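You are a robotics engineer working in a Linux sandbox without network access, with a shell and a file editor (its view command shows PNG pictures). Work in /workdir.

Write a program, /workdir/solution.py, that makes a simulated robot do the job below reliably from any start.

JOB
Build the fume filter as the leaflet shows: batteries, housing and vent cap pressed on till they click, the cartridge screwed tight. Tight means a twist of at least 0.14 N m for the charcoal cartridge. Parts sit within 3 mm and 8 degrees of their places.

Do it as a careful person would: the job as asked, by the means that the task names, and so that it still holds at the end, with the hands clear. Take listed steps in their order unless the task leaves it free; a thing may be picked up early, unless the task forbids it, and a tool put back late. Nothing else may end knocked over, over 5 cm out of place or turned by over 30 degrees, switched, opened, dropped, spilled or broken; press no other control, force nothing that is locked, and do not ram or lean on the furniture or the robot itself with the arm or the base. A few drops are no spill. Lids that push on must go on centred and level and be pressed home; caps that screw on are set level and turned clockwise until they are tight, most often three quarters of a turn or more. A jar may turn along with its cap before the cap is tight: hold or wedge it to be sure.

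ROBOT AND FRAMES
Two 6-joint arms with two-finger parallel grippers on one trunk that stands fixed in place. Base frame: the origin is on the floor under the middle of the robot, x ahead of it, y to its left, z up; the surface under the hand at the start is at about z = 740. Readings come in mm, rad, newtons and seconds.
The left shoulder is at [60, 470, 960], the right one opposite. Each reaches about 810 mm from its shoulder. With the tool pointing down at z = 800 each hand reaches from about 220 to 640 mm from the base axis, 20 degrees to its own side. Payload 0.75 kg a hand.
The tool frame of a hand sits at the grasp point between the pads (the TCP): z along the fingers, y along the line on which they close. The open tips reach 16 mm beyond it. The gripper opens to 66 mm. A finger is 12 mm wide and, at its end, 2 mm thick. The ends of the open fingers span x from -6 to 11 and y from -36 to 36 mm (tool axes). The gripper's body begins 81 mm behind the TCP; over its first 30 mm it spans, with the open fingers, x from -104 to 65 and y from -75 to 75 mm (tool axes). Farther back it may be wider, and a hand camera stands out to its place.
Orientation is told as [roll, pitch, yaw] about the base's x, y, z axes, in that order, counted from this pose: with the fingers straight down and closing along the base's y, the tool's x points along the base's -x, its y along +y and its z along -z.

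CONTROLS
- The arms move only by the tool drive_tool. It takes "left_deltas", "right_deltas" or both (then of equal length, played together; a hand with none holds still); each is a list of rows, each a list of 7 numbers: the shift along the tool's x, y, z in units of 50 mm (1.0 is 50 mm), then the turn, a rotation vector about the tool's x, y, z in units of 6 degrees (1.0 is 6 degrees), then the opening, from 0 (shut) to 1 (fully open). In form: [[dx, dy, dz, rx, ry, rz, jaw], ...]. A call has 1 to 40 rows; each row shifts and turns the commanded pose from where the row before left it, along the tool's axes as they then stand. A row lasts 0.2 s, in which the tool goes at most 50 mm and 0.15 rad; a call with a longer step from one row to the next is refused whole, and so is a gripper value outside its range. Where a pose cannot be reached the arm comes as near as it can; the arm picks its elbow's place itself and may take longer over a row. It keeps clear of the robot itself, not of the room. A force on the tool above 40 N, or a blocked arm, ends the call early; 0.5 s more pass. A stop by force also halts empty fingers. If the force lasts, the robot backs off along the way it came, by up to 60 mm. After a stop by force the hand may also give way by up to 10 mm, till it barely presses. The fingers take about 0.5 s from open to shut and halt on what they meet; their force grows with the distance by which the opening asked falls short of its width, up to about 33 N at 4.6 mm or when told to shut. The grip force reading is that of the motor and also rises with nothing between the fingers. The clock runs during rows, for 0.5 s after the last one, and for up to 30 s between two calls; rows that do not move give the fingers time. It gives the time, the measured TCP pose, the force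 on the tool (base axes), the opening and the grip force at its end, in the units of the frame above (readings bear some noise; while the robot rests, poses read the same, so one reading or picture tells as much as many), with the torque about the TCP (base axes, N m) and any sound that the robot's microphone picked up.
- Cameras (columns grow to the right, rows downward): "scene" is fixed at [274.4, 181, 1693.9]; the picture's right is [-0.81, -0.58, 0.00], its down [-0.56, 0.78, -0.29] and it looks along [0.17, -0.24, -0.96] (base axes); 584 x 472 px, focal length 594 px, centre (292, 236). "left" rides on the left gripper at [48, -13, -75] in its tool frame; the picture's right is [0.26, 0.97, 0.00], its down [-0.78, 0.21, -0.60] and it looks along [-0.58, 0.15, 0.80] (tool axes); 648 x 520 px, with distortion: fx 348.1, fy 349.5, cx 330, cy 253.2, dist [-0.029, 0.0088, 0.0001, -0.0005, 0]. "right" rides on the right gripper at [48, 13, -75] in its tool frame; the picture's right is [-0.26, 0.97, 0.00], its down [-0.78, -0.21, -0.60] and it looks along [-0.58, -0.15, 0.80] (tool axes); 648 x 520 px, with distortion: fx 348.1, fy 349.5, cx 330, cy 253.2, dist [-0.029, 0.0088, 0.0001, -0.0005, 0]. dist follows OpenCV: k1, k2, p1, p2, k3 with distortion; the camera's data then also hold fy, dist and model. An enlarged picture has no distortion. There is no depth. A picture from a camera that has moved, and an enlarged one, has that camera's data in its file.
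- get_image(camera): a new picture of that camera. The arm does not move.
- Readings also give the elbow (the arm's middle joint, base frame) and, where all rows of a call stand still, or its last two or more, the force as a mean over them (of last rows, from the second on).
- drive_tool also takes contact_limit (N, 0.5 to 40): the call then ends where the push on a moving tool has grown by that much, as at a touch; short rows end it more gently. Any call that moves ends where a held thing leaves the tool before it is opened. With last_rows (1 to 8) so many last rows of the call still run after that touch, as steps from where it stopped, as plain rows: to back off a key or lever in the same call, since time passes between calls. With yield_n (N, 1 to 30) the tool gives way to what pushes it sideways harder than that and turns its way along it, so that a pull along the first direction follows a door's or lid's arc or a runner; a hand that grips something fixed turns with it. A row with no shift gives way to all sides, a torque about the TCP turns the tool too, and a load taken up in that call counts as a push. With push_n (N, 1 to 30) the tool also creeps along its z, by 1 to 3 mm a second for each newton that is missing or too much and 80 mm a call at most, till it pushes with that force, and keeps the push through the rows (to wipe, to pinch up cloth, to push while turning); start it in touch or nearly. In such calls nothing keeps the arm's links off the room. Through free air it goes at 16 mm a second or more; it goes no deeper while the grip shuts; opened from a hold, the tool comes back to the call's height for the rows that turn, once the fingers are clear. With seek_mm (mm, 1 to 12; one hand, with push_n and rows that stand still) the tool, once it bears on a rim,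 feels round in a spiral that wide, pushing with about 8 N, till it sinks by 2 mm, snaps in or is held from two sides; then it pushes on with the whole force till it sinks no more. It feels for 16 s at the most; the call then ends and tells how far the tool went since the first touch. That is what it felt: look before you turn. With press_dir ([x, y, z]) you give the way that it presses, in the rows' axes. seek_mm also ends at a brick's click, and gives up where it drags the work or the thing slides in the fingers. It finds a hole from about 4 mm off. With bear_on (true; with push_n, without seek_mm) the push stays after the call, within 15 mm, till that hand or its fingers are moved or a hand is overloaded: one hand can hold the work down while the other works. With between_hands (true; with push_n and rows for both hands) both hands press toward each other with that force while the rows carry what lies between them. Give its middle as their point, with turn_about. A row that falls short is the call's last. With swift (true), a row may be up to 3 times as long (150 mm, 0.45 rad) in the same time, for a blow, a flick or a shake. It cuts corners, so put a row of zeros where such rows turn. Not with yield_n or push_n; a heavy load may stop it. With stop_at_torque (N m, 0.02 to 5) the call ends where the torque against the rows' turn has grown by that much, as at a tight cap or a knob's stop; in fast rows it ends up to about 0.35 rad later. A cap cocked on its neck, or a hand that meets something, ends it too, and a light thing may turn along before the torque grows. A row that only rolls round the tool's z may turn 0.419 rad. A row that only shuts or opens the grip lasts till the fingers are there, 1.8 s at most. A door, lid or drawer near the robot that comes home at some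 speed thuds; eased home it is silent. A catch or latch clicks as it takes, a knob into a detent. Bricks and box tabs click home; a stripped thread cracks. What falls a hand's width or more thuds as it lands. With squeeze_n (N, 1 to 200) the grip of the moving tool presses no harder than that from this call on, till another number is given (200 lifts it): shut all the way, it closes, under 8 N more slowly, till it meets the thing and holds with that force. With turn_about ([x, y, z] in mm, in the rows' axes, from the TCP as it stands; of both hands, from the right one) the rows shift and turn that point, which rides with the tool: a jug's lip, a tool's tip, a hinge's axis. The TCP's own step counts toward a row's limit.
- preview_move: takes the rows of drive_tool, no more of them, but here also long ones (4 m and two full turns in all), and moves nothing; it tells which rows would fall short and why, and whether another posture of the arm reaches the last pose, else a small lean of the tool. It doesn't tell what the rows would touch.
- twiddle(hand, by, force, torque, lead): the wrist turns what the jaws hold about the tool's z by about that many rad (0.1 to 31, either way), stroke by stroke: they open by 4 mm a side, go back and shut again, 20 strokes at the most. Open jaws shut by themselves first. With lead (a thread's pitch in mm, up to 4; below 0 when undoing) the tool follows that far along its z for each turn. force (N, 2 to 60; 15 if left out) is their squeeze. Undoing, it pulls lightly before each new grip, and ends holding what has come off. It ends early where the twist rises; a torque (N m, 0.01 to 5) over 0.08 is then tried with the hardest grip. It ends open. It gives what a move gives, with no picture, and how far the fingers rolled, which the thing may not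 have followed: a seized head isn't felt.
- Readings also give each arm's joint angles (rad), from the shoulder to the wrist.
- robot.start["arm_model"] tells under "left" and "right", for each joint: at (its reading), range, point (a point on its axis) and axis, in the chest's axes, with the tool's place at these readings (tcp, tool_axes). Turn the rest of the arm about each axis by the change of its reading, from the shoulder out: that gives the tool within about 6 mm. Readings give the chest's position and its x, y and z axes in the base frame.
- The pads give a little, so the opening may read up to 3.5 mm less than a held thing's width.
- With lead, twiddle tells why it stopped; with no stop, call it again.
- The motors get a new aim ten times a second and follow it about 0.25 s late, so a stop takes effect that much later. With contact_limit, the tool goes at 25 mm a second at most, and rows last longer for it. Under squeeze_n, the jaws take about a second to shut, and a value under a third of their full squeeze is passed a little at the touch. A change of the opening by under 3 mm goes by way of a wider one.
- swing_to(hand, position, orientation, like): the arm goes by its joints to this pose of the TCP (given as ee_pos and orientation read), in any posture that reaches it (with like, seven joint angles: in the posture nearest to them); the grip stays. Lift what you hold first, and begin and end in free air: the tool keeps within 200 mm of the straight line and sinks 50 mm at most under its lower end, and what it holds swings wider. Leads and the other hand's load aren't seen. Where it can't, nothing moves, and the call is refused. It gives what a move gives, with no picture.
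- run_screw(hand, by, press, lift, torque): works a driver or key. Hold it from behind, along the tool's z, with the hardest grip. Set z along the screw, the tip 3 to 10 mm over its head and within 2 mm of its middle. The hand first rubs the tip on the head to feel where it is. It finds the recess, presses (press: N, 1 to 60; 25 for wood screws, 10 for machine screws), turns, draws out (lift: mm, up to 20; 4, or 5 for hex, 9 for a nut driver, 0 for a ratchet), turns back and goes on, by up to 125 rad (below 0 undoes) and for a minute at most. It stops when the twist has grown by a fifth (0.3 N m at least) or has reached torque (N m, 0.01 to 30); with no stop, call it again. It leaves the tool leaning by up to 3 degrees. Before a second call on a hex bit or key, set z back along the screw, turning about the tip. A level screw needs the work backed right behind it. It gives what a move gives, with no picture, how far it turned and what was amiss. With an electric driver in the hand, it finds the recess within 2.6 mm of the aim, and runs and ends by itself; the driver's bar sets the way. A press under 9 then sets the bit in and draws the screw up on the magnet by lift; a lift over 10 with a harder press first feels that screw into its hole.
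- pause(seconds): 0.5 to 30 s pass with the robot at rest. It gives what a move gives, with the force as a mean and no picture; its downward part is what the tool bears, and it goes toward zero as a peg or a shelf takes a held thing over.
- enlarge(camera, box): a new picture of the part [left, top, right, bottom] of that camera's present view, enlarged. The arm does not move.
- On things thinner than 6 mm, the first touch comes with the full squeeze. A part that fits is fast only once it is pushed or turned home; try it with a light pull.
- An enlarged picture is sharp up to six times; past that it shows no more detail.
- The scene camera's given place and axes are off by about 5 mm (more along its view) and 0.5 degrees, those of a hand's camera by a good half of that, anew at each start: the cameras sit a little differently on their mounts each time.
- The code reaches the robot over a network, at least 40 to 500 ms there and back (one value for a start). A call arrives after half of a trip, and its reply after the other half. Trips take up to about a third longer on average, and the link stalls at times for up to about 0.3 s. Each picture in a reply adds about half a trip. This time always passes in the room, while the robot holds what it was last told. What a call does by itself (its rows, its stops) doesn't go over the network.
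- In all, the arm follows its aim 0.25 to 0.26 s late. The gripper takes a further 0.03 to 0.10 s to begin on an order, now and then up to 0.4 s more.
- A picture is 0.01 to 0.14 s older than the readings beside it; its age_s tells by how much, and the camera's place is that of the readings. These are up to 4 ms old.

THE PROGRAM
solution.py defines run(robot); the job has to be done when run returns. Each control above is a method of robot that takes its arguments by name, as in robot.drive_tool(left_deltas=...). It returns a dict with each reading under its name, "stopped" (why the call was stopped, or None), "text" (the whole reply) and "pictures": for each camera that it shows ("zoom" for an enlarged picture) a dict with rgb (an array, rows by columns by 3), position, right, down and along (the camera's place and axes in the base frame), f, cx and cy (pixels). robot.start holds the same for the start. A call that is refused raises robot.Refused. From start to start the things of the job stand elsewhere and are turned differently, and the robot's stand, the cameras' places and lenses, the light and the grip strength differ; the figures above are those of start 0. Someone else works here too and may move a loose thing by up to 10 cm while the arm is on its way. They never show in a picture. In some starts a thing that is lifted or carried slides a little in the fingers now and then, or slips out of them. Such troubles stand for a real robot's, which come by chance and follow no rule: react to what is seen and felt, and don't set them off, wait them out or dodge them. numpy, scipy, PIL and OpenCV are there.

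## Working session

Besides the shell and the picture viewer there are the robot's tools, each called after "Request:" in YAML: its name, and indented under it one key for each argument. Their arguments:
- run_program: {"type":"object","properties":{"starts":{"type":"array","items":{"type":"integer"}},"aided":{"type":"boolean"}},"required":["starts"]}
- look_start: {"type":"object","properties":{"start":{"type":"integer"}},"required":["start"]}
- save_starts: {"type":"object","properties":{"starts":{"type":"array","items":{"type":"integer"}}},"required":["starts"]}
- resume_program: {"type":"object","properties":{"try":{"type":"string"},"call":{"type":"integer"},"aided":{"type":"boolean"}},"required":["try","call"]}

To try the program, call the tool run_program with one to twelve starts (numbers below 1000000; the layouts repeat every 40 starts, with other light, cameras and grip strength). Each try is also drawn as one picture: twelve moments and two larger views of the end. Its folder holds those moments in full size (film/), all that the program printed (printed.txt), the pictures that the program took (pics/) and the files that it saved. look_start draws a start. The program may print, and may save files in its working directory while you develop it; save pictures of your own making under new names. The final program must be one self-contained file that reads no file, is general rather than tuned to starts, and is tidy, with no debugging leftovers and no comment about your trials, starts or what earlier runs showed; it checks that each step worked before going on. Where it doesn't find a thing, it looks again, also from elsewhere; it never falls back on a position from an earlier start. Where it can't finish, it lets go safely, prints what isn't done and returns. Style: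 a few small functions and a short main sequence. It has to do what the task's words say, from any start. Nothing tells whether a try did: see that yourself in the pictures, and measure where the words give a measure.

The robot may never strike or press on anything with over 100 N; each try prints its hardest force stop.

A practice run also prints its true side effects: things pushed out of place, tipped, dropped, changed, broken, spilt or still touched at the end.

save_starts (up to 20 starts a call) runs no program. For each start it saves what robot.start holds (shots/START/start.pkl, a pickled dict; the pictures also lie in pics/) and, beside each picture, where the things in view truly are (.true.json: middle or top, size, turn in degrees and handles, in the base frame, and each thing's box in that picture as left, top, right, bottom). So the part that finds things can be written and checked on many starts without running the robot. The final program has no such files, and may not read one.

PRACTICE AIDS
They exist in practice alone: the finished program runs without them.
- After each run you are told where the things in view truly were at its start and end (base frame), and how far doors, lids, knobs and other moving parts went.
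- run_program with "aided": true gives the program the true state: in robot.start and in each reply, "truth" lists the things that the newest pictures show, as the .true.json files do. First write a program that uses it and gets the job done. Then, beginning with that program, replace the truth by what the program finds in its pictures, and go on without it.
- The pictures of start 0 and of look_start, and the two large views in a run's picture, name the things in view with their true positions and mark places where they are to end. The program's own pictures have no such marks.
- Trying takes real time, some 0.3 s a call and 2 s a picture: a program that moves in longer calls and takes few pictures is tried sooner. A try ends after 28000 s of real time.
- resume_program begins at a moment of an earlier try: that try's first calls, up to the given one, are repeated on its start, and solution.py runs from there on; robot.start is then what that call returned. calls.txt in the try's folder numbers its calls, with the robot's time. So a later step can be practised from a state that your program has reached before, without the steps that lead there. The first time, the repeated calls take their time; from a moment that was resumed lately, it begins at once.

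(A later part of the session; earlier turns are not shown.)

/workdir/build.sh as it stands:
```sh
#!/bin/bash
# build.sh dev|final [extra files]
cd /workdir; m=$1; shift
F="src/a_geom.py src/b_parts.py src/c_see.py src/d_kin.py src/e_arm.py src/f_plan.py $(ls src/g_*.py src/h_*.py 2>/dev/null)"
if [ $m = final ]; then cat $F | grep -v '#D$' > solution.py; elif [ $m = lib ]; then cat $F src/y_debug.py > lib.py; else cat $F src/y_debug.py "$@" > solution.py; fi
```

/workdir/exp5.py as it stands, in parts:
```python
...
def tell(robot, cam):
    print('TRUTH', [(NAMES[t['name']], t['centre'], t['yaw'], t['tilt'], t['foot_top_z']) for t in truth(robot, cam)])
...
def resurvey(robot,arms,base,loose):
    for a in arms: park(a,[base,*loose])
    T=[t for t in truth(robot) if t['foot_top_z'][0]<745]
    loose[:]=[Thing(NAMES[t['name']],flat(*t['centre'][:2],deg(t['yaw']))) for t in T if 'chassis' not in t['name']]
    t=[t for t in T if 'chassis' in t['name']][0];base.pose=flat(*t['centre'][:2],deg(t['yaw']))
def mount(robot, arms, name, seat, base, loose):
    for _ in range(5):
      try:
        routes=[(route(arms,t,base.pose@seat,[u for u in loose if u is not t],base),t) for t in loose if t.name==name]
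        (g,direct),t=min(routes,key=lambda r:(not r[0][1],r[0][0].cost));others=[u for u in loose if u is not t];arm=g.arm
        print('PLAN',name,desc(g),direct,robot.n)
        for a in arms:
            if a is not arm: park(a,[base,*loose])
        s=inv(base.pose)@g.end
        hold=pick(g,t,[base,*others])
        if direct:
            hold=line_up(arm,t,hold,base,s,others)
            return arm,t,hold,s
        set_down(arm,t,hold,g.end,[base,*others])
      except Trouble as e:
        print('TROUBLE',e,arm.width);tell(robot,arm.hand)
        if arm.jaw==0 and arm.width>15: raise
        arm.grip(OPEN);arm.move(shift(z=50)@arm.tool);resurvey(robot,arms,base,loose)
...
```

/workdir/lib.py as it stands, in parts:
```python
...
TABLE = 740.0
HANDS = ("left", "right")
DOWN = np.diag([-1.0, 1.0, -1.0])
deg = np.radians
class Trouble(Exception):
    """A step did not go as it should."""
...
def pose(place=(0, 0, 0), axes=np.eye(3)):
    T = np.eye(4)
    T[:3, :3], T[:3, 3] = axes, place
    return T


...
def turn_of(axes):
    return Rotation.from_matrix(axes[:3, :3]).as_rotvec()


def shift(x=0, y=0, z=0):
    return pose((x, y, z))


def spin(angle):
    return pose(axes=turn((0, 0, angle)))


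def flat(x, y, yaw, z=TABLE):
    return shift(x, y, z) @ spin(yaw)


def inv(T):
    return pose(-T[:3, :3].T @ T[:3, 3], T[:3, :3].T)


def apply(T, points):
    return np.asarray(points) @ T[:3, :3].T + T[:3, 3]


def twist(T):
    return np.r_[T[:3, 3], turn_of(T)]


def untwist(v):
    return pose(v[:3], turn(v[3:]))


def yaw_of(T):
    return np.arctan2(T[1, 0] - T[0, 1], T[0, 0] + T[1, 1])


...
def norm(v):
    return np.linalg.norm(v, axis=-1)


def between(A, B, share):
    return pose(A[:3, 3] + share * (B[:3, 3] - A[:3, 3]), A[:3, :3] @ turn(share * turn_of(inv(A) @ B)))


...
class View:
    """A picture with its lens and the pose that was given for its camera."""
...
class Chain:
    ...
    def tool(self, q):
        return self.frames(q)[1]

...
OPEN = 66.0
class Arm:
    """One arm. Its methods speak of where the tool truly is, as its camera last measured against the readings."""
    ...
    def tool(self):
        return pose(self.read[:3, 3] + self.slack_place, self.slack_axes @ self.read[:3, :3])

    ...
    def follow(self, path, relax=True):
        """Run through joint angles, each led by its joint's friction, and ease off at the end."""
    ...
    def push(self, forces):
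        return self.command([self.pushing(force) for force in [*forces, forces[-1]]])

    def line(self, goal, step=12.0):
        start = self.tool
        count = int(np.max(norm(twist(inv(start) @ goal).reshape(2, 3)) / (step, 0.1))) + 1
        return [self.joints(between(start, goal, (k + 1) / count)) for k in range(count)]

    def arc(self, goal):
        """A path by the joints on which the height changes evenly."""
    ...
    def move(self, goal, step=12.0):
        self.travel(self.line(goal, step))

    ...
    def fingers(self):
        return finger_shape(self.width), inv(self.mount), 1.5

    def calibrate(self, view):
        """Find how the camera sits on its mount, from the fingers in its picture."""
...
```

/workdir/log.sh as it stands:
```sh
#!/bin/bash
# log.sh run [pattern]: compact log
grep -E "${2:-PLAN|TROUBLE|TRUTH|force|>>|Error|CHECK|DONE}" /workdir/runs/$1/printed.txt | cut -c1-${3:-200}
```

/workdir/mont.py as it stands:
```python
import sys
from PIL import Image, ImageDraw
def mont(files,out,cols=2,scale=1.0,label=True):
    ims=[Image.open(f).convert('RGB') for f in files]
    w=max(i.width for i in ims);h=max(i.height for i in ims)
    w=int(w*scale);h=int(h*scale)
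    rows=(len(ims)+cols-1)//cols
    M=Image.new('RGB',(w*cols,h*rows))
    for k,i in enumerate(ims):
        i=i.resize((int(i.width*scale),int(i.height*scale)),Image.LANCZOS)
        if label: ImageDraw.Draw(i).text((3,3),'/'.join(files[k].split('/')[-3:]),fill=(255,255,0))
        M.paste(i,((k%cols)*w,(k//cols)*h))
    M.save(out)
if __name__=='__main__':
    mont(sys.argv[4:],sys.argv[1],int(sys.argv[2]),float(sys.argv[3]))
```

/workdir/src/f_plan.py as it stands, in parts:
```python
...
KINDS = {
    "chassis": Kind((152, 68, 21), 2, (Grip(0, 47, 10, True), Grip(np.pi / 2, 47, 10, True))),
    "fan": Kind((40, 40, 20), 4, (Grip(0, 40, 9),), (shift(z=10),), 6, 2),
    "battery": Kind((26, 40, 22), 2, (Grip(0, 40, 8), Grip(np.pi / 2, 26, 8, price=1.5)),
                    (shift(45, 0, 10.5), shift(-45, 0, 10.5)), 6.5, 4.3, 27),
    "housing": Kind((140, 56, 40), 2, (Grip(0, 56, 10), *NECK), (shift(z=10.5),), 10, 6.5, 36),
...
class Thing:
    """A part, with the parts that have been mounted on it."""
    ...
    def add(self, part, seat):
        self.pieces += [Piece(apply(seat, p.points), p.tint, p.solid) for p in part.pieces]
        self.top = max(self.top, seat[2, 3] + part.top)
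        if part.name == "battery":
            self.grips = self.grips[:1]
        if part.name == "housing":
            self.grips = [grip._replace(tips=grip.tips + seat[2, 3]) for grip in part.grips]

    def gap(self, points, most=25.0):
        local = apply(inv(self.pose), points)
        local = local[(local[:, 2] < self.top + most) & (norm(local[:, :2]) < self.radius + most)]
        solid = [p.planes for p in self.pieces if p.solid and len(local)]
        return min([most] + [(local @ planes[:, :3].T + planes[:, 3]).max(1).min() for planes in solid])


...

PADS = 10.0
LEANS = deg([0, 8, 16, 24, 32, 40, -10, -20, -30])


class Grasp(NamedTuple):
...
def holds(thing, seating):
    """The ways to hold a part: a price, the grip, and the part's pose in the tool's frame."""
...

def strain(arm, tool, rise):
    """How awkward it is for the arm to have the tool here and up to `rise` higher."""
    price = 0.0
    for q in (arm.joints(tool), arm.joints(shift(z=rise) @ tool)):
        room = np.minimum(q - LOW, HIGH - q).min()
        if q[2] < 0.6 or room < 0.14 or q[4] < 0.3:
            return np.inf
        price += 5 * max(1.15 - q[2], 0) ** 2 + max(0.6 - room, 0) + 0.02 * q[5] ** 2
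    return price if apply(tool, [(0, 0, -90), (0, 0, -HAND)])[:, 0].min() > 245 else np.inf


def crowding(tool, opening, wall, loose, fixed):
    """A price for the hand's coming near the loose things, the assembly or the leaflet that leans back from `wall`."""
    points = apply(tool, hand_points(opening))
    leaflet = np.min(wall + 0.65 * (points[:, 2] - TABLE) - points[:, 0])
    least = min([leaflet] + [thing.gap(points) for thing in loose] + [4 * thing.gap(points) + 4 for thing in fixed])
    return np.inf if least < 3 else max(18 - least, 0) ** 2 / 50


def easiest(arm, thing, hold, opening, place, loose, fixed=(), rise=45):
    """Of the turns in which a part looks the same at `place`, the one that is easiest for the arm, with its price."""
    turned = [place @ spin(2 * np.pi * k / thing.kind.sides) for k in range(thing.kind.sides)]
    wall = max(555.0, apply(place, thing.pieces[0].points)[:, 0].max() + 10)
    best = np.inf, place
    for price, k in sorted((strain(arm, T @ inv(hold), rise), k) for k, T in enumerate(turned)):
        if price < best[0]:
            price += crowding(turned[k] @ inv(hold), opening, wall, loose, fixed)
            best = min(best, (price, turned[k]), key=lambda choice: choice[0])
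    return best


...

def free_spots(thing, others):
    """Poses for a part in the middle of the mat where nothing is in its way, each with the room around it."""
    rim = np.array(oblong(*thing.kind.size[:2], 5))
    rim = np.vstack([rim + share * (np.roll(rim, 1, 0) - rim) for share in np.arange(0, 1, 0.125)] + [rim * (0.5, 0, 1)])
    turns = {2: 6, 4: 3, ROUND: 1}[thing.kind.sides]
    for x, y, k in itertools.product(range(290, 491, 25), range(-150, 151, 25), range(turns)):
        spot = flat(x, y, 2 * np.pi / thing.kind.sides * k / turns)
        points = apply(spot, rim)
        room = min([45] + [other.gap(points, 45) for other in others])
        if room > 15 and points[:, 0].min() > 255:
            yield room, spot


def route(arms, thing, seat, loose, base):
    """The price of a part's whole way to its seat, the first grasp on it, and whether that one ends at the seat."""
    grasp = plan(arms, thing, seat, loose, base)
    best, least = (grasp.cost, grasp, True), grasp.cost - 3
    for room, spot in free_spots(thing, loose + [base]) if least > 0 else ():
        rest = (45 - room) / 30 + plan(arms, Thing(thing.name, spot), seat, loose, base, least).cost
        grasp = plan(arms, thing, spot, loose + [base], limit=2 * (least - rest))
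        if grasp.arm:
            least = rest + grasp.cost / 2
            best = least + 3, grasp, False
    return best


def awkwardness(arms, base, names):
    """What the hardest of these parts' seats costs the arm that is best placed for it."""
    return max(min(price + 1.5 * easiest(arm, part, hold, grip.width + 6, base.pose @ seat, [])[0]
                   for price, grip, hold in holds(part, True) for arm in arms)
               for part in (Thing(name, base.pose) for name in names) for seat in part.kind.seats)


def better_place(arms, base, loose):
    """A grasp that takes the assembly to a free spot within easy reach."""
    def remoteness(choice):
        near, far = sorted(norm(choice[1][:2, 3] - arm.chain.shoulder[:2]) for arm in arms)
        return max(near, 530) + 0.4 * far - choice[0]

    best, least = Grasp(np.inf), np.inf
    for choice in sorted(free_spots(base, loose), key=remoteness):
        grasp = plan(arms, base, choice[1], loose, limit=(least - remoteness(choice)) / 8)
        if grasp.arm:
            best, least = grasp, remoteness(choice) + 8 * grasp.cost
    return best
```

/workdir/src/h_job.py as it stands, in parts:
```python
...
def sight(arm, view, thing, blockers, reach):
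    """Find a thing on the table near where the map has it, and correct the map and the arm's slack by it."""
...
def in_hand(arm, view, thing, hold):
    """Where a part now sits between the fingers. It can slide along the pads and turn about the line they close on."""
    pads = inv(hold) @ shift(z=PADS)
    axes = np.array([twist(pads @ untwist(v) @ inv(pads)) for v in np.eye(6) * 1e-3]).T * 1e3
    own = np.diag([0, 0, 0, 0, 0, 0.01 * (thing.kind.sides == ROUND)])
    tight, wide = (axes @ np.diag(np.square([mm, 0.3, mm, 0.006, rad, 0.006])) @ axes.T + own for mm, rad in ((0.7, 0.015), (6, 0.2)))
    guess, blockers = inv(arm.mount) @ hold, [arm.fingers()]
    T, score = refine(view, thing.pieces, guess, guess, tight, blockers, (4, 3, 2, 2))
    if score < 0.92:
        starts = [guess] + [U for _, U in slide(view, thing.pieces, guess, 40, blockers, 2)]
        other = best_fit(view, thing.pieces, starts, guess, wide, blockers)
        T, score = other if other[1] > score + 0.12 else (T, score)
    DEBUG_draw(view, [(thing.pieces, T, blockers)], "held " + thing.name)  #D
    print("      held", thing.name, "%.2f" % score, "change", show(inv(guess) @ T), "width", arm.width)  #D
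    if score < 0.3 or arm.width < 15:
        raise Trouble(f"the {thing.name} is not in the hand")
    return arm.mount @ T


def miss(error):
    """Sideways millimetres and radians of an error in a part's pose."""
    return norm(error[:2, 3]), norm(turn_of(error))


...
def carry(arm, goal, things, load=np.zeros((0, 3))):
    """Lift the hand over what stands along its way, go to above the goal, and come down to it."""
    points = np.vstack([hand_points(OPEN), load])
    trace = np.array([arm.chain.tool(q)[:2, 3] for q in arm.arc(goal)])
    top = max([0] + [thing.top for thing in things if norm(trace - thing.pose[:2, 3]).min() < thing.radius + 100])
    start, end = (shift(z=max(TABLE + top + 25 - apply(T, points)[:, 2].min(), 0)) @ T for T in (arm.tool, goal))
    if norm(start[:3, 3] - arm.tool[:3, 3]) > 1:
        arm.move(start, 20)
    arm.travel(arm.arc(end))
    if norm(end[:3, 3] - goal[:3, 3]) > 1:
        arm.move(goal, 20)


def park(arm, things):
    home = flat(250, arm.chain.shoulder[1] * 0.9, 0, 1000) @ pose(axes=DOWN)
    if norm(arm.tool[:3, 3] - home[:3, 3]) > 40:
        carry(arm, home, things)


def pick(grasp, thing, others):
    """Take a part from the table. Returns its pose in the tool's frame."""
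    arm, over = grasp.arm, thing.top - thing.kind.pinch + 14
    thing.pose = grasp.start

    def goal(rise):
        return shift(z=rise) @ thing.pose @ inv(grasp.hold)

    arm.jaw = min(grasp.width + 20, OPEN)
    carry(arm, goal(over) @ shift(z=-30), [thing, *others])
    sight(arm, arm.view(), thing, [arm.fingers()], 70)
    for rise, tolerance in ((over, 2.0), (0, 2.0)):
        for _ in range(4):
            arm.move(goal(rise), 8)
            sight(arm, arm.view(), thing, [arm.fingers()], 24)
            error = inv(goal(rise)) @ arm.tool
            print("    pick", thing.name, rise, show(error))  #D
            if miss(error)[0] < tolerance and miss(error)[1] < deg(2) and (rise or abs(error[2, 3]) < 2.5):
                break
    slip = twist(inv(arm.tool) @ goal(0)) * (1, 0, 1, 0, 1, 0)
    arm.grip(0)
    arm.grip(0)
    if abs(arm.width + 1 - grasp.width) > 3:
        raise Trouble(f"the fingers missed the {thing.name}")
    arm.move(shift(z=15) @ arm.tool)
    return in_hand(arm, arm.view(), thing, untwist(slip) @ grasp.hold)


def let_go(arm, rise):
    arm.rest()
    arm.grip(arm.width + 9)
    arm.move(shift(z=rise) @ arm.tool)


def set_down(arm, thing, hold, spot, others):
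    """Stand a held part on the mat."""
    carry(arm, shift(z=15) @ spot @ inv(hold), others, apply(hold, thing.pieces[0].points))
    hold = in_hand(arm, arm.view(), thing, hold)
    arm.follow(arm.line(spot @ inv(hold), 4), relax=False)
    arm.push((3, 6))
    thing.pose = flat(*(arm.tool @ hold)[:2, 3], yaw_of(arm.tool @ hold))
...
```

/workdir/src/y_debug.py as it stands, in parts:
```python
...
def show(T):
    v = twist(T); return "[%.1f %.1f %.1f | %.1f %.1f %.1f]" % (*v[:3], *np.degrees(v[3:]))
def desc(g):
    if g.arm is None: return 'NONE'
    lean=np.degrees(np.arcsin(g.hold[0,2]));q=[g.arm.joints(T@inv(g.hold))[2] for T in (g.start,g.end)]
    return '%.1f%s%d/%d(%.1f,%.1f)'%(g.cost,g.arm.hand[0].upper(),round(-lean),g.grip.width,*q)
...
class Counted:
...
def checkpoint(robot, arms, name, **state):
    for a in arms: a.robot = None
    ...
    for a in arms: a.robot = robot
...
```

```bash
cd /workdir && python3 - <<'EOF'
p='src/f_plan.py';s=open(p).read()
a=s.index('def easiest');b=s.index('def free_spots')
s=s[:a]+'''def easiest(grasp, thing, place, loose, base=None, limit=NO_WAY):
    """Of the turns in which a part looks the same at a place (on the base, or else on the mat), the easiest, with its price."""
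    turned = [place @ spin(2 * np.pi * k / thing.kind.sides) for k in range(thing.kind.sides)]
    opening, weight = (grasp.grip.width + 6, 1.5) if base else (min(grasp.grip.width + 20, OPEN), 1.0)
    wall = max(555.0, apply(place, thing.pieces[0].points)[:, 0].max() + 10)
    best = limit, None
    for price, k in sorted((weight * strain(grasp.arm, T @ inv(grasp.hold)), k) for k, T in enumerate(turned)):
        if price < best[0]:
            price += crowding(turned[k] @ inv(grasp.hold), opening, wall, loose, base)
            best = min(best, (price, turned[k]), key=lambda choice: choice[0])
    return best


def grasps_at(arms, thing, place, loose, base=None, seating=False):
    """All ways to hold a part at a place, the cheapest first."""
    found = []
    for (price, grip, hold), arm in itertools.product(holds(thing, seating), arms):
        cost, start = easiest(Grasp(0, arm, grip, hold), thing, place, loose, base)
        if start is not None:
            found.append(Grasp(price + cost, arm, grip, hold, start))
    return sorted(found, key=lambda grasp: grasp.cost)


def best_to(grasps, thing, place, loose, base=None, limit=NO_WAY):
    """The best of these grasps to take a part on to a place; one without an arm if none stays under the limit."""
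    best = Grasp(limit)
    for grasp in grasps:
        if grasp.cost < best.cost:
            cost, end = easiest(grasp, thing, place, loose, base, best.cost - grasp.cost)
            best = best if end is None else grasp._replace(cost=grasp.cost + cost, end=end)
    return best


'''+s[b:]
a=s.index('def route')
s=s[:a]+'''def route(arms, thing, seat, loose, base):
    """The price of a part's whole way to its seat, the first grasp on it, and whether that one ends at the seat."""
    others = loose + [base]
    direct = best_to(grasps_at(arms, thing, thing.pose, others, seating=True), thing, seat, loose, base)
    best, least = (direct.cost, direct, True), direct.cost - STOPOVER
    if least > 0:
        outs = grasps_at(arms, thing, thing.pose, others)[:8]
        ins = grasps_at(arms, thing, seat, loose, base, True)[:6]
        for room, spot in free_spots(thing, others):
            rest = (45 - room) / 30 + best_to(ins, thing, spot, others, limit=least).cost
            first = best_to(outs, thing, spot, others, limit=2 * (least - rest))
            if first.arm:
                least = rest + first.cost / 2
                best = least + STOPOVER, first, False
    return best


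def awkwardness(arms, base, names):
    """What the hardest of these parts' seats costs the arm that is best placed for it."""
    ways = [grasps_at(arms, Thing(name, None), base.pose @ seat, [], base, True) for name in names for seat in KINDS[name].seats]
    return max(grasps[0].cost if grasps else NO_WAY for grasps in ways)


def better_place(arms, thing, others):
    """A grasp that takes a thing to a free spot within easy reach."""
    grasps, best, least = grasps_at(arms, thing, thing.pose, others)[:8], Grasp(NO_WAY), np.inf
    for room, spot in free_spots(thing, others):
        near, far = sorted(norm(spot[:2, 3] - arm.chain.shoulder[:2]) for arm in arms)
        remote = (max(near, 535) + 0.5 * far - room) / 8
        grasp = best_to(grasps, thing, spot, others, limit=min(least - remote, NO_WAY))
        if grasp.arm:
            best, least = grasp, remote + grasp.cost
    return best
'''
s=s.replace('''def strain(arm, tool, rise):
    """How awkward it is for the arm to have the tool here and up to `rise` higher."""''','''def strain(arm, tool):
    """How awkward it is for the arm to have the tool here, and somewhat higher."""''').replace('shift(z=rise) @ tool','shift(z=55) @ tool')
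s=s.replace('''def crowding(tool, opening, wall, loose, fixed):''','''def crowding(tool, opening, wall, loose, base):''').replace('''    least = min([leaflet] + [thing.gap(points) for thing in loose] + [4 * thing.gap(points) + 4 for thing in fixed])''','''    least = min([leaflet, 4 * base.gap(points) + 4 if base else 25] + [thing.gap(points) for thing in loose])''')
s=s.replace('PADS = 10.0\n','PADS = 10.0\nNO_WAY, STOPOVER = 40.0, 3.0\n')
open(p,'w').write(s)
EOF
./build.sh lib && OMP_NUM_THREADS=1 timeout 550 python3 plantest.py
```

```text
0 A0.8 fan 0.6L8/40(1.6,1.3) bat 0.4R8/40(1.9,1.4) + 0.5L8/40(1.4,1.5) bat 1.9R8/26(1.6,1.4) + 1.0L16/40(1.6,1.3) hou 3.0L24/56(1.0,1.5) A0.3 car 0.4R8/50(1.3,1.5) + 0.9L0/50(1.1,1.2) dus 0.1L8/34(1.9,1.3) ven 3.2R40/50(1.6,1.1) 5.3s
1 A0.7 fan 0.4L8/40(2.1,1.4) bat 2.8L32/40(1.0,1.6) bat 0.5R0/40(1.2,1.6) + 0.9L16/40(1.2,1.7) hou 0.7L8/56(1.4,1.4) A0.2 car 0.4L0/50(1.3,1.3) dus 1.4L24/34(1.1,1.7) ven 0.9R16/50(1.3,1.4) + 0.2L8/50(1.5,1.4) 3.5s
2 A1.1 fan 0.3L8/40(2.0,1.4) + 0.8R16/40(1.5,1.4) bat 1.1R8/40(2.1,1.1) bat 1.8R16/40(1.0,1.3) hou 3.0L24/32(1.1,1.6) + 1.5R16/56(1.1,1.2) A0.6 car 0.7R0/50(1.6,1.1) dus 1.0R16/34(1.1,1.4) ven 0.8R16/50(1.2,1.4) 1.6s
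3 A3.6 MOVE 1.8L24/47(1.1,1.4) ->340,-25 fan 0.4R8/40(1.8,1.4) bat 0.4R8/40(1.7,1.4) bat 0.9R8/40(1.7,1.2) hou 1.3L16/56(1.7,1.1) A0.3 car 1.0R0/50(1.0,1.2) dus 0.7L16/34(1.4,1.3) ven 1.2R16/50(1.0,1.5) 0.7s
4 A0.8 fan NONE bat 2.8R16/40(1.2,1.2) bat 4.0R32/40(1.0,1.0) hou 0.9L0/56(1.4,1.2) A0.3 car 1.3L16/50(1.0,2.1) + 0.3L0/50(1.9,1.2) dus 0.1L8/34(2.3,1.3) ven 1.2R24/50(1.6,1.2) 3.0s
5 A1.7 fan 0.9L8/40(1.6,1.1) bat 1.5R16/40(1.6,1.1) bat 4.3R32/40(1.2,0.9) hou 1.2L8/56(1.5,1.1) A1.8 MOVE 1.0L8/56(1.1,1.3) ->340,25 car 2.6R0/50(1.6,0.9) dus 0.3L8/34(1.4,1.3) ven 2.5R32/50(1.0,1.6) 1.0s
6 A1.4 fan 2.1L16/40(1.0,1.3) bat 3.9R32/40(1.1,1.0) bat 4.4R32/40(1.0,1.1) + 0.6L8/40(1.9,1.3) hou 1.6L8/56(1.1,1.1) A1.2 car 1.7R24/50(2.1,1.0) + 1.2L0/50(1.8,1.0) dus 0.4L8/34(2.0,1.2) ven 1.0R24/50(1.7,1.3) 3.5s
7 A1.2 fan 1.0R16/40(1.9,1.2) bat 2.1R24/40(1.6,1.1) bat 0.8R8/40(1.8,1.2) hou 3.8L24/32(1.0,1.2) + 1.3R16/56(1.5,1.1) A2.5 MOVE 1.0R16/56(1.1,1.5) ->290,0 car 2.9R32/50(0.9,2.0) + 0.3R0/50(1.7,1.2) dus 0.2L8/34(1.5,1.4) ven 1.3R24/50(1.2,1.7) 2.1s
8 A1.1 fan 1.0R16/40(1.7,1.2) bat 0.5R8/40(2.0,1.3) bat 3.1R32/40(1.0,1.3) hou 2.7L16/32(1.0,2.1) + 1.9L24/56(2.0,1.1) A2.7 MOVE 1.5L24/56(1.1,1.7) ->340,50 car 3.5R32/50(1.6,0.9) + 0.1L0/50(1.8,1.3) dus 0.2L8/34(1.5,1.5) ven 0.9R16/50(1.7,1.1) 2.3s
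9 A1.1 fan 0.7L8/40(1.5,1.3) bat 1.7R16/40(1.4,1.1) bat 3.0R24/26(1.2,1.7) + 0.8R8/40(1.5,1.2) hou 2.5L16/32(1.1,1.8) + 0.7L8/56(1.8,1.2) A0.6 car 1.2R0/50(1.8,1.0) dus 0.2L8/34(1.9,1.2) ven 0.5R16/50(1.6,1.3) 3.5s
10 A40.0 MOVE 3.7L32/47(0.9,1.4) ->290,100 fan 0.7L8/40(1.1,1.8) bat 4.1R32/40(1.0,1.0) bat 3.3R24/26(1.2,1.2) + 0.4L8/40(1.3,1.7) hou 2.1L16/56(0.9,1.9) A0.0 car 1.9L0/50(0.8,1.7) dus 0.2L8/34(1.4,1.8) ven 1.8R24/50(1.1,1.1) 5.9s
11 A2.3 fan 0.2L8/40(1.9,1.5) + 1.5R16/40(1.4,1.1) bat 2.5R24/40(1.8,1.0) bat 0.4L8/40(1.4,1.5) + 1.1R16/40(1.4,1.3) hou 0.5L8/56(1.2,1.7) + 1.8R16/56(1.1,1.1) A40.0 MOVE 2.2R24/56(1.2,1.0) ->340,50 car 1.0L16/50(1.1,1.9) + 0.1L0/50(1.7,1.3) dus 0.0L0/34(1.9,1.3) ven 0.9R16/50(2.0,1.1) 4.1s
12 A1.7 fan 0.6L8/40(1.5,1.2) + 1.0R16/40(1.7,1.2) bat 0.6R8/40(1.7,1.3) bat NONE hou 2.9L16/32(1.1,1.2) + 1.0R16/56(1.7,1.2) A4.1 MOVE 1.0R16/56(1.2,1.4) ->340,-25 car 2.6L0/50(1.5,0.9) dus 0.5L16/34(1.8,1.3) ven 0.1R8/50(2.2,1.3) 4.5s
13 A0.6 fan 0.9L16/40(1.4,1.5) bat 2.0R8/40(1.0,1.1) bat 2.4R24/40(1.3,1.3) hou 5.2R40/32(1.1,1.1) + 0.6L16/56(1.6,1.5) A0.6 car 0.8R0/50(1.4,1.1) dus 0.2L8/34(2.0,1.2) ven 0.2R8/50(2.0,1.2) 1.4s
14 A1.3 fan 3.1R24/40(1.0,1.2) bat 1.2R8/40(2.2,1.1) bat 3.2R24/40(1.6,0.9) hou 1.1L8/56(1.4,1.2) A1.0 car 1.8R24/50(1.6,1.0) + 1.0L0/50(1.8,1.0) dus 0.3L8/34(1.7,1.2) ven 0.9R16/50(1.9,1.1) 1.4s
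15 A4.2 MOVE 2.2L24/47(0.9,2.2) ->290,150 fan 0.1L0/40(1.8,1.9) bat 0.3L8/40(1.4,1.8) bat 1.3L16/40(1.0,2.2) hou 0.3L0/56(1.4,1.9) A0.0 car 0.7R16/50(1.3,1.6) + 0.3L0/50(1.2,1.9) dus 0.4L8/34(1.5,2.0) ven 0.8L16/50(1.2,2.1) 1.2s
16 A4.0 MOVE 3.8L24/47(0.9,1.7) ->365,50 fan 0.4L8/40(2.0,1.4) bat 1.1L16/40(1.5,1.3) bat 1.0L8/40(1.5,1.6) hou 0.7L8/56(1.2,1.4) A0.2 car 0.1R8/50(1.8,1.5) + 0.8L0/50(1.1,1.3) dus 0.3L8/34(1.4,1.4) ven 1.1R24/50(1.6,1.2) 1.1s
17 A0.8 fan 0.1L0/40(1.8,1.5) + 0.9R16/40(1.3,1.5) bat 0.8R8/40(1.9,1.1) bat 0.3R8/40(1.6,1.6) hou 2.3L24/56(0.9,1.5) + 0.5R8/56(1.5,1.4) A0.3 car 0.5L8/50(1.5,1.3) + 0.4R0/50(1.4,1.2) dus 0.7L16/34(1.5,1.4) + 0.2R8/34(1.5,1.4) ven 0.1R8/50(1.9,1.4) 2.4s
18 A1.8 fan 1.1L16/40(1.5,1.2) bat 2.1R8/26(1.4,1.4) + 0.6L16/40(1.6,1.5) bat 3.0R24/40(1.1,1.5) + 1.8L24/40(1.8,1.1) hou 1.5L8/56(2.3,1.0) A40.0 MOVE 0.8L16/56(1.2,1.5) ->290,0 car 0.3L0/50(1.8,1.2) dus 0.2L8/34(1.6,1.4) ven 0.5R8/50(1.2,1.4) 3.0s
19 A1.6 fan 1.8L24/40(2.3,1.2) bat 3.7R24/40(1.2,1.2) bat 2.2L16/40(2.0,1.3) hou 1.7L24/56(1.6,1.2) A40.0 MOVE 1.6R24/56(1.1,1.6) ->390,-50 car 0.6L8/50(1.8,1.1) + 0.5R0/50(1.5,1.2) dus 1.3L24/34(2.0,1.1) ven 0.7R8/50(1.2,1.3) 2.1s
```

```bash
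cd /workdir && python3 - <<'EOF'
p='src/h_job.py';s=open(p).read()
s=s.replace('T, score = other if other[1] > score + 0.12 else (T, score)','T, score = other if other[1] > max(score + 0.1, 0.72) else (T, score)')
a=s.index('def pick(')
s=s[:a]+'''def pick(grasp, thing, others):
    """Take a part from the table. Returns its pose in the tool's frame."""
    arm, grip = grasp.arm, grasp.grip
    thing.pose, over = grasp.start, thing.top - grip.tips + 7

    def goal(rise):
        return shift(z=rise) @ thing.pose @ inv(grasp.hold)

    arm.jaw = min(grip.width + (12 if grip.ledge else 20), OPEN)
    carry(arm, goal(over) @ shift(z=-30), [thing, *others])
    sight(arm, arm.view(), thing, [arm.fingers()], 70)
    for rise in (over, 4 * grip.ledge):
        for _ in range(4):
            arm.move(goal(rise), 8)
            sight(arm, arm.view(), thing, [arm.fingers()], 24)
            error = inv(grasp.hold) @ inv(goal(rise)) @ arm.tool @ grasp.hold
            print("    pick", thing.name, rise, show(error))  #D
            if miss(error)[0] < 2 and miss(error)[1] < deg(2) and (rise or abs(error[2, 3]) < 2.5):
                break
    if grip.ledge:
        arm.follow(arm.line(goal(-2), 3), relax=False)
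        arm.rest()
    offset = twist(inv(arm.tool) @ goal(0)) * (1, 0, 1, 0, 1, 0)
    arm.grip(0)
    arm.grip(0)
    print("    gripped", arm.width, arm.reply[arm.hand + "_grasp_force"])  #D
    if abs(arm.width + 1.2 - grip.width) > 3:
        raise Trouble(f"the fingers missed the {thing.name}")
    arm.move(shift(z=15) @ arm.tool)
    return in_hand(arm, arm.view(), thing, untwist(offset) @ grasp.hold)


def let_go(arm, rise):
    arm.rest()
    arm.grip(arm.width + 9)
    arm.move(shift(z=rise) @ arm.tool)


def set_down(arm, thing, hold, spot, others):
    """Stand a held part on the mat."""
    carry(arm, shift(z=12) @ spot @ inv(hold), others, apply(hold, thing.pieces[0].points))
    hold = in_hand(arm, arm.view(), thing, hold)
    arm.follow(arm.line(shift(z=-4) @ spot @ inv(hold), 4), relax=False)
    stands = arm.tool @ hold
    print("    set down", show(inv(spot) @ stands), arm.reply[arm.hand + "_contact_force"])  #D
    if stands[2, 3] > TABLE + 9:
        raise Trouble(f"something lies where the {thing.name} was to stand")
    thing.pose = flat(*stands[:2, 3], yaw_of(stands))
    let_go(arm, 45)


def look(arm, thing, hold, base, seat, reach=20):
    """Take one picture of the held part and the assembly. Returns the part's pose in the hand."""
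    view = arm.view()
    hold = in_hand(arm, view, thing, hold)
    sight(arm, view, base, [arm.fingers(), (thing.pieces, inv(arm.mount) @ hold, 1.0)], reach)
    print("    look", thing.name, show(inv(base.pose @ seat) @ arm.tool @ hold), arm.reply[arm.hand + "_contact_force"])  #D
    return hold


def line_up(arm, thing, hold, base, seat, others):
    """Bring a held part to just above its seat. Returns its pose in the hand.

    The housing hides what is under it, so it looks from either side and then goes by the readings.
    """
    def goal(rise, aside=0.0):
        return shift(z=rise) @ base.pose @ seat @ inv(hold) @ shift(y=aside)

    clear = max(base.top - seat[2, 3], thing.kind.entry) + 8
    aside = -48 * np.sign(arm.mount[1, 3]) * (thing.name == "housing")
    carry(arm, goal(clear, aside) @ shift(z=-20), [base, *others], apply(hold, thing.pieces[0].points))
    hold = look(arm, thing, hold, base, seat, 70)
    if aside:
        marks = []
        for side in (aside, -aside):
            arm.move(goal(clear, side))
            hold = look(arm, thing, hold, base, seat)
            marks.append(base.pose)
        base.pose = between(*marks, 0.5)
    arm.move(goal(clear))
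    for _ in range(6):
        arm.move(goal(thing.kind.entry + 4), 8)
        hold = hold if aside else look(arm, thing, hold, base, seat)
        error = miss(inv(base.pose @ seat) @ arm.tool @ hold)
        print("    line_up", show(inv(base.pose @ seat) @ arm.tool @ hold))  #D
        if error[0] < 0.8 and error[1] < deg(1.2):
            break
    return hold


def insert(arm, thing, hold, base, seat, others):
    """Lower a held part into its seat and, if it is one that clicks, press it till it does."""
    for _ in range(5):
        hold = line_up(arm, thing, hold, base, seat, others)
        arm.sounds = ""
        arm.follow(arm.line(shift(z=-1) @ base.pose @ seat @ inv(hold), 2.5), relax=False)
        print("    DOWN", thing.name, show(inv(base.pose @ seat) @ arm.tool @ hold), arm.reply[arm.hand + "_contact_force"], arm.sounds)  #D
        if thing.name != "housing":
            hold = look(arm, thing, hold, base, seat)
        if (inv(base.pose @ seat) @ arm.tool @ hold)[2, 3] < thing.kind.inside:
            for force in np.arange(3, thing.kind.press + 1, 3):
                if "snap" in arm.sounds or not arm.push([force]):
                    break
                print("    force", force, show(inv(base.pose @ seat) @ arm.tool @ hold), arm.reply[arm.hand + "_contact_force"], arm.sounds)  #D
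            if "snap" in arm.sounds or not thing.kind.press:
                return hold
        print("    MISSED")  #D
        arm.move(shift(z=thing.kind.entry + 8) @ arm.tool)
    raise Trouble(f"the {thing.name} does not go in")
'''
s=s.replace('''    trace = np.array([arm.chain.tool(q)[:2, 3] for q in arm.arc(goal)])
''','''    if norm(goal[:2, 3] - arm.tool[:2, 3]) < 25 and norm(turn_of(inv(goal) @ arm.tool)) < 0.2:
        return arm.move(goal)
    trace = np.array([arm.chain.tool(q)[:2, 3] for q in arm.arc(goal)])
''')
open(p,'w').write(s)
p='exp5.py';s=open(p).read()
a=s.index('def mount')
s=s[:a]+'''def transfer(arms,g,t,others):
    for a in arms:
        if a is not g.arm: park(a,[t,*others])
    return pick(g,t,others)
def recover(robot,arms,base,loose,e):
    print('TROUBLE',e)
    for a in arms:
        if a.jaw==0:
            tell(robot,a.hand)
            if a.width>15 and 'left the tool' not in str(e): raise e
            a.grip(OPEN);a.move(shift(z=50)@a.tool)
    resurvey(robot,arms,base,loose)
def mount(robot, arms, name, seat, base, loose):
    for _ in range(6):
      try:
        if name in('fan','cartridge') and awkwardness(arms,base,['fan','battery','housing'] if name=='fan' else [name])>(3 if name=='fan' else 1.2):
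            g=better_place(arms,base,loose);print('PLAN move',desc(g));set_down(g.arm,base,transfer(arms,g,base,loose),g.end,loose);tell(robot,g.arm.hand)
        (c,g,direct),t=min(((route(arms,t,base.pose@seat,[u for u in loose if u is not t],base),t) for t in loose if t.name==name),key=lambda r:r[0][0]);others=[u for u in loose if u is not t];arm=g.arm
        print('PLAN',name,desc(g),direct,robot.n)
        s=inv(base.pose)@g.end
        hold=transfer(arms,g,t,[base,*others])
        if direct: return arm,t,insert(arm,t,hold,base,s,others),s
        set_down(arm,t,hold,g.end,[base,*others]);tell(robot,arm.hand)
      except Trouble as e: recover(robot,arms,base,loose,e)
def run(robot):
    robot=Counted(robot);arms=[Arm(robot,h) for h in HANDS]
    for a in arms:
        print(a.calibrate(View(robot.start['pictures'][a.hand])),show(a.mount));park(a,[])
    base=Thing('chassis',None);loose=[];resurvey(robot,arms,base,loose)
    for name in list(KINDS)[1:5]:
        for seat in KINDS[name].seats:
            arm,t,hold,s=mount(robot,arms,name,seat,base,loose)
            loose.remove(t)
            if name=='cartridge':
                checkpoint(robot,arms,'cart',base=base.pose,loose=[(u.name,u.pose) for u in loose],hold=hold,s=s,hand=arm.hand)
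                tell(robot,arm.hand);return
            let_go(arm,40);base.add(t,s);tell(robot,arm.hand)
'''
open(p,'w').write(s)
EOF
./build.sh dev exp5.py; ./build.sh lib; python3 -c "import solution"
```

```text
(no output)
```

Request:
run_program:
  starts: [13,3]
  aided: true

```text
start 13: the program ran to its end; ended at 287 s after 199 calls; force stops 0; side effects: fume can is still touched; picture: runs/011_start13/film.png
truly, at the start (base frame, mm): filter chassis middle [330.0, -1.0, 750.0], turned 129.0 degrees; filter fan middle [458.0, 105.0, 750.0], turned 88.0 degrees; dust filter middle [297.0, 144.0, 750.0], turned -94.0 degrees; battery pack middle [453.0, -65.0, 751.0], turned -62.0 degrees; battery pack middle [556.0, -146.0, 751.0], turned -134.0 degrees; filter housing middle [565.0, -17.0, 760.0], turned 97.0 degrees; charcoal cartridge middle [443.0, -139.0, 768.0], turned 168.0 degrees; vent cap middle [299.0, -158.0, 752.0], turned 63.0 degrees; locating cone middle [338.0, 287.0, 748.0], turned 90.0 degrees; pouring gate middle [430.0, 303.0, 749.0], turned -70.0 degrees; locating cone middle [350.0, 341.0, 748.0], turned 90.0 degrees; locating cone middle [338.0, 395.0, 748.0], turned 90.0 degrees; printed tram middle [438.0, 375.0, 751.0], turned -98.0 degrees; parting bed middle [533.0, 355.0, 751.0], turned -87.0 degrees
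truly, at the end (base frame, mm): filter chassis middle [330.0, -1.0, 750.0], turned 128.0 degrees; dust filter middle [297.0, 144.0, 750.0], turned -94.0 degrees; filter housing middle [330.0, -1.0, 771.0], turned 129.0 degrees; charcoal cartridge middle [330.0, -1.0, 818.0], turned -165.0 degrees; vent cap middle [299.0, -158.0, 752.0], turned 63.0 degrees; locating cone middle [338.0, 395.0, 748.0], turned 90.0 degrees; locating cone middle [350.0, 341.0, 748.0], turned 90.0 degrees; locating cone middle [338.0, 287.0, 748.0], turned 90.0 degrees; printed tram middle [438.0, 375.0, 751.0], turned -98.0 degrees; pouring gate middle [430.0, 303.0, 749.0], turned -70.0 degrees; parting bed middle [533.0, 355.0, 751.0], turned -87.0 degrees; filter leaflet middle [752.0, -44.0, 873.0], turned -92.0 degrees
rue 174
  #82      sight cartridge 0.67 moved [1.0 3.6 0.0 | 0.0 0.0 -0.5] slack [0.0 -0.0 -1.7 | -0.7 1.0 -2.8]
  #83      sight cartridge 0.71 moved [-0.2 -0.1 0.0 | 0.0 0.0 -0.0] slack [0.0 0.0 -1.3 | -0.8 1.1 -2.8]
    pick cartridge 38 [-1.0 1.0 0.4 | -0.0 0.2 0.3]
  #84      sight cartridge 0.73 moved [0.2 0.0 0.0 | 0.0 0.0 -0.0] slack [-0.0 0.0 -1.1 | -0.9 1.2 -2.8]
    pick cartridge 0 [-0.8 0.8 -0.6 | 0.1 0.2 -0.0]
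    gripped 48.5 33.1
  #85      held cartridge 0.68 change [0.0 0.1 -0.2 | -0.1 -0.1 0.5] width 48.5
  #86      held cartridge 0.78 change [-0.0 -0.0 0.0 | -0.0 -0.0 0.2] width 48.5
  #87      sight chassis 0.84 moved [0.5 7.8 0.0 | 0.0 0.0 0.0] slack [-0.0 0.0 -2.6 | -1.5 0.9 -2.8]
    look cartridge [7.5 -5.7 37.4 | -0.8 0.4 0.1] [2.8, 3.8, -0.7]
  #88      held cartridge 0.77 change [-0.0 -0.0 -0.0 | -0.0 0.0 0.6] width 48.5
  #89      sight chassis 0.81 moved [0.0 -0.2 0.0 | 0.0 0.0 0.0] slack [0.0 -0.0 -2.6 | -1.4 0.9 -2.7]
    look cartridge [0.5 -0.8 15.9 | 0.0 -0.1 0.6] [-1.0, -1.3, -2.2]
    line_up [0.5 -0.8 15.9 | 0.0 -0.1 0.6]
  #90      held cartridge 0.78 change [-0.0 0.0 -0.0 | -0.0 0.0 0.2] width 48.5
  #91      sight chassis 0.83 moved [0.3 -0.3 0.0 | 0.0 0.0 0.0] slack [0.0 -0.0 -2.6 | -1.4 0.9 -2.8]
    look cartridge [-0.4 -1.2 13.1 | -0.2 -0.0 0.2] [-0.7, -1.0, -2.1]
    line_up [-0.4 -1.2 13.1 | -0.2 -0.0 0.2]
  #92      held cartridge 0.77 change [0.0 -0.0 0.0 | -0.0 -0.0 0.2] width 48.5
  #93      sight chassis 0.83 moved [-0.3 0.1 0.0 | 0.0 0.0 0.0] slack [0.0 0.0 -2.5 | -1.5 0.9 -2.8]
    look cartridge [0.4 0.3 16.1 | 0.1 0.0 0.0] [-4.5, -6.0, -2.5]
    line_up [0.4 0.3 16.1 | 0.1 0.0 0.0]
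    DOWN cartridge [0.7 -0.0 6.6 | -0.2 -0.2 0.0] [2.7, 2.9, 16.5] 
  #94      held cartridge 0.77 change [-0.2 0.0 0.0 | 0.1 0.5 0.0] width 48.5
  #95      sight chassis 0.82 moved [0.2 -0.3 0.0 | 0.0 0.0 0.0] slack [0.0 0.0 -2.5 | -1.4 0.9 -2.7]
    look cartridge [0.1 -0.1 6.6 | -0.1 0.2 0.1] [2.7, 2.9, 16.5]
CHECKPOINT cart 198
TRUTH [('chassis', [330.0, -1.0, 750.0], 128.0, 0, [740.0, 761.0]), ('fan', [330.0, -2.0, 761.0], 38.0, 0, [751.0, 771.0]), ('dust filter', [297.0, 144.0, 750.0], -94.0, 0, [740.0, 760.0]), ('battery', [302.0, 34.0, 763.0], -52.0, 1, [751.0, 774.0]), ('battery', [358.0, -37.0, 763.0], -52.0, 1, [751.0, 774.0]), ('housing', [330.0, -1.0, 771.0], 129.0, 0, [751.0, 791.0]), ('cartridge', [330.0, -1.0, 818.0], -165.0, 0, [789.0, 846.0]), ('vent cap', [299.0, -158.0, 752.0], 63.0, 0, [740.0, 765.0])]

start 3: the program crashed; ended at 317 s after 188 calls; force stops 0; side effects: fume shell is still touched; picture: runs/011_start3/film.png
truly, at the start (base frame, mm): filter chassis middle [490.0, 45.0, 750.0], turned -174.0 degrees; filter fan middle [354.0, -121.0, 750.0], turned 140.0 degrees; dust filter middle [506.0, 141.0, 750.0], turned 1.0 degrees; battery pack middle [451.0, -248.0, 751.0], turned 90.0 degrees; battery pack middle [436.0, -200.0, 751.0], turned 92.0 degrees; filter housing middle [333.0, 103.0, 760.0], turned -117.0 degrees; charcoal cartridge middle [502.0, -136.0, 768.0], turned 156.0 degrees; vent cap middle [592.0, -173.0, 752.0], turned -68.0 degrees; locating cone middle [338.0, 287.0, 748.0], turned 90.0 degrees; pouring gate middle [430.0, 303.0, 749.0], turned -70.0 degrees; locating cone middle [350.0, 341.0, 748.0], turned 90.0 degrees; locating cone middle [338.0, 395.0, 748.0], turned 90.0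 degrees
truly, at the end (base frame, mm): filter chassis middle [477.0, 54.0, 750.0], turned -175.0 degrees; filter fan middle [477.0, 54.0, 761.0], turned 95.0 degrees; dust filter middle [506.0, 141.0, 750.0], turned 1.0 degrees; battery pack middle [432.0, 50.0, 762.0], turned -175.0 degrees; filter housing middle [482.0, 5.0, 809.0], turned 6.0 degrees; charcoal cartridge middle [502.0, -136.0, 768.0], turned 156.0 degrees; vent cap middle [592.0, -173.0, 752.0], turned -68.0 degrees; filter leaflet middle [742.0, 101.0, 873.0], turned -98.0 degrees; pouring gate middle [430.0, 303.0, 749.0], turned -70.0 degrees; parting bed middle [533.0, 355.0, 751.0], turned -87.0 degrees; printed tram middle [438.0, 375.0, 751.0], turned -98.0 degrees; scrap tray middle [496.0, -605.0, 753.0], turned 0.0 degrees
  #66      sight chassis 0.67 moved [2.5 1.0 0.0 | 0.0 0.0 0.0] slack [0.0 0.0 -3.5 | 0.5 -0.9 -3.9]
    look housing [-4.8 49.0 48.1 | 0.5 1.2 -0.1] [4.3, -4.6, -0.7]
  #67      held housing 0.79 change [-0.0 -0.0 0.0 | -0.0 -0.0 -0.0] width 55.0
  #68      sight chassis 0.65 moved [0.0 -0.1 0.0 | 0.0 0.0 0.0] slack [-0.0 0.0 -3.4 | 0.5 -0.9 -3.9]
    look housing [-1.9 50.1 27.2 | 0.4 0.3 0.1] [-2.2, 1.6, -0.8]
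  #69      held housing 0.84 change [0.1 0.0 -0.0 | 0.0 -0.0 -0.0] width 55.0
  #70TROUBLE the chassis is not where it was
TRUTH [('chassis', [477.0, 54.0, 750.0], -175.0, 0, [740.0, 761.0]), ('fan', [477.0, 54.0, 761.0], 95.0, 0, [751.0, 771.0]), ('dust filter', [506.0, 141.0, 750.0], 1.0, 0, [740.0, 760.0]), ('battery', [432.0, 50.0, 762.0], -175.0, 0, [751.0, 773.0]), ('battery', [522.0, 58.0, 762.0], -175.0, 0, [751.0, 773.0]), ('housing', [482.0, 5.0, 809.0], 6.0, 1, [788.0, 829.0]), ('cartridge', [502.0, -136.0, 768.0], 156.0, 0, [740.0, 797.0]), ('vent cap', [592.0, -173.0, 752.0], -68.0, 0, [740.0, 765.0])]
Traceback (most recent call last):
  File "solution.py", line 976, in run
    arm,t,hold,s=mount(robot,arms,name,seat,base,loose)
                 ~~~~~^^^^^^^^^^^^^^^^^^^^^^^^^^^^^^^^^
  File "solution.py", line 968, in mount
    except Trouble as e: recover(robot,arms,base,loose,e)
                         ~~~~~~~^^^^^^^^^^^^^^^^^^^^^^^^^
  File "solution.py", line 954, in recover
    if a.width>15 and 'left the tool' not in str(e): raise e
                                                     ^^^^^^^
  File "solution.py", line 966, in mount
    if direct: return arm,t,insert(arm,t,hold,base,s,others),s
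                            ~~~~~~^^^^^^^^^^^^^^^^^^^^^^^^^^
  File "solution.py", line 864, in insert
    hold = line_up(arm, thing, hold, base, seat, others)
  File "solution.py", line 847, in line_up
    hold = look(arm, thing, hold, base, seat)
  File "solution.py", line 826, in look
    sight(arm, view, base, [arm.fingers(), (thing.pieces, inv(arm.mount) @ hold, 1.0)], reach)
    ~~~~~^^^^^^^^^^^^^^^^^^^^^^^^^^^^^^^^^^^^^^^^^^^^^^^^^^^^^^^^^^^^^^^^^^^^^^^^^^^^^^^^^^^^^
  File "solution.py", line 714, in sight
    raise Trouble(f"the {thing.name} is not where it was")
<run_path>.Trouble: the chassis is not where it was
```

```bash
cd /workdir && ./log.sh 011_start13 "PLAN|TROUBLE|DOWN|force|>>|MISSED|set down|gripped|look housing" 130; echo; ./log.sh 011_start3 "PLAN|TROUBLE|DOWN|>>|MISSED|set down|gripped|pick chassis|held chassis" 130; python3 mont.py tmp/a.png 4 0.7 runs/011_start3/d06[5-9]* runs/011_start3/d070* runs/011_start13/d09[45]*
```

```text
PLAN fan 0.9L16/40(1.4,1.5) True 3
    gripped 38.6 32.4
    DOWN fan [0.1 -0.1 0.5 | 0.0 -0.0 0.1] [0.7, -0.7, 7.7] 
PLAN battery 2.5R8/40(1.0,1.0) True 27
    gripped 38.9 32.6
    DOWN battery [0.6 -1.0 4.2 | -0.2 -0.2 0.0] [-0.3, -0.8, 5.3] 
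    MISSED
    DOWN battery [0.5 -0.1 3.4 | 0.2 -0.1 0.1] [-5.6, -10.3, 7.3] 
    force 3 [0.8 0.0 2.1 | -0.0 -0.2 -0.2] [-5.3, -12.4, 8.7] 
      >> 96.0 right ['heard: snap']
    force 6 [0.4 0.1 0.0 | 0.1 -0.2 -0.1] [-5.1, -8.6, 7.6] heard: snap
PLAN battery 2.3R24/40(1.4,1.3) True 70
    gripped 38.9 33.1
    DOWN battery [-0.3 -0.3 4.7 | -0.1 0.2 -0.0] [-3.3, -6.5, 8.6] 
    MISSED
    DOWN battery [0.9 -3.7 7.4 | -0.9 -0.4 -0.3] [-4.2, -5.0, 9.2] 
    MISSED
    DOWN battery [0.0 -0.4 3.9 | -0.0 -0.2 -0.0] [-6.0, -5.5, 7.3] 
    force 3 [-0.1 -0.3 2.7 | -0.3 -0.3 -0.1] [0.6, -1.4, 10.3] 
      >> 165.2 right ['heard: snap']
    force 6 [-0.3 -0.1 0.8 | -0.3 -0.4 -0.2] [-0.7, -0.6, 7.9] heard: snap
PLAN housing 4.8R32/32(0.9,1.2) False 123
    gripped 30.1 33.5
    set down [-1.7 0.8 0.6 | 0.2 0.2 0.2] [-6.3, -9.2, 3.4]
PLAN housing 0.7L16/56(1.5,1.4) True 146
    gripped 55.2 32.6
    look housing [-3.9 42.9 47.5 | -0.3 1.2 -0.0] [1.1, -2.3, -3.8]
    look housing [-0.3 49.0 31.8 | -0.1 0.1 -0.1] [-0.1, 0.1, -0.6]
    look housing [0.4 -48.9 31.0 | 0.4 -0.3 -0.0] [-2.4, 5.6, -1.9]
    DOWN housing [0.7 0.6 1.2 | 0.1 -0.1 -0.3] [-3.8, 6.5, 6.1] 
    force 3 [1.0 1.1 1.1 | 0.2 -0.1 0.1] [-2.4, 5.4, 7.5] 
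      >> 245.6 left ['heard: snap']
    force 6 [0.9 1.1 0.2 | 0.2 -0.1 0.1] [-0.9, 1.4, 9.4] heard: snap
PLAN cartridge 1.0R0/50(1.4,1.0) True 174
    gripped 48.5 33.1
    DOWN cartridge [0.7 -0.0 6.6 | -0.2 -0.2 0.0] [2.7, 2.9, 16.5] 

PLAN move 1.8L24/47(1.1,1.4)
    pick chassis 18 [0.4 0.5 1.7 | -0.1 0.2 -0.2]
    pick chassis 4 [0.9 0.1 -1.1 | -0.2 -0.1 -0.0]
    gripped 46.5 33.1
  #4      held chassis 0.73 change [-0.2 0.0 0.3 | 0.7 0.6 0.1] width 46.5
      >> 31.3 left ['stopped in row 5 (left hand): the held thing left the tool; the commanded pose is now the measured one']
TROUBLE the left arm fell short: stopped in row 5 (left hand): the held thing left the tool; the commanded pose is now the measure
PLAN fan 3.4L32/40(0.9,1.3) True 22
    gripped 38.7 32.5
    DOWN fan [0.3 0.2 -0.1 | 0.0 0.0 0.1] [-7.7, 5.7, 4.4] 
PLAN battery 0.3R8/40(1.7,1.5) False 52
    gripped 39.1 33.2
    set down [0.4 -1.5 -1.2 | -0.5 0.1 0.1] [-5.1, -7.7, 5.3]
PLAN battery 1.3L16/40(1.4,1.2) True 74
    gripped 38.9 32.6
    DOWN battery [1.1 -0.0 2.8 | 0.1 -0.2 -0.1] [-8.2, 10.6, 7.8] 
      >> 169.4 left ['heard: snap']
PLAN battery 0.3R8/40(1.6,1.6) False 102
    gripped 38.9 32.4
    set down [1.3 -3.0 -0.3 | -0.5 -0.1 -0.1] [-4.5, -9.3, 6.8]
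PLAN battery 3.1L32/40(1.6,1.0) True 124
    gripped 38.7 32.8
    DOWN battery [1.9 -0.8 4.2 | 0.1 -0.4 -0.3] [-13.6, 14.9, 7.8] 
    MISSED
    DOWN battery [1.4 -0.8 3.1 | -0.0 -0.1 -0.1] [-13.3, 13.2, 8.6] 
      >> 275.1 left ['heard: snap']
PLAN housing 1.7L16/56(1.8,1.0) True 167
    gripped 55.0 33.3
  #70TROUBLE the chassis is not where it was
```

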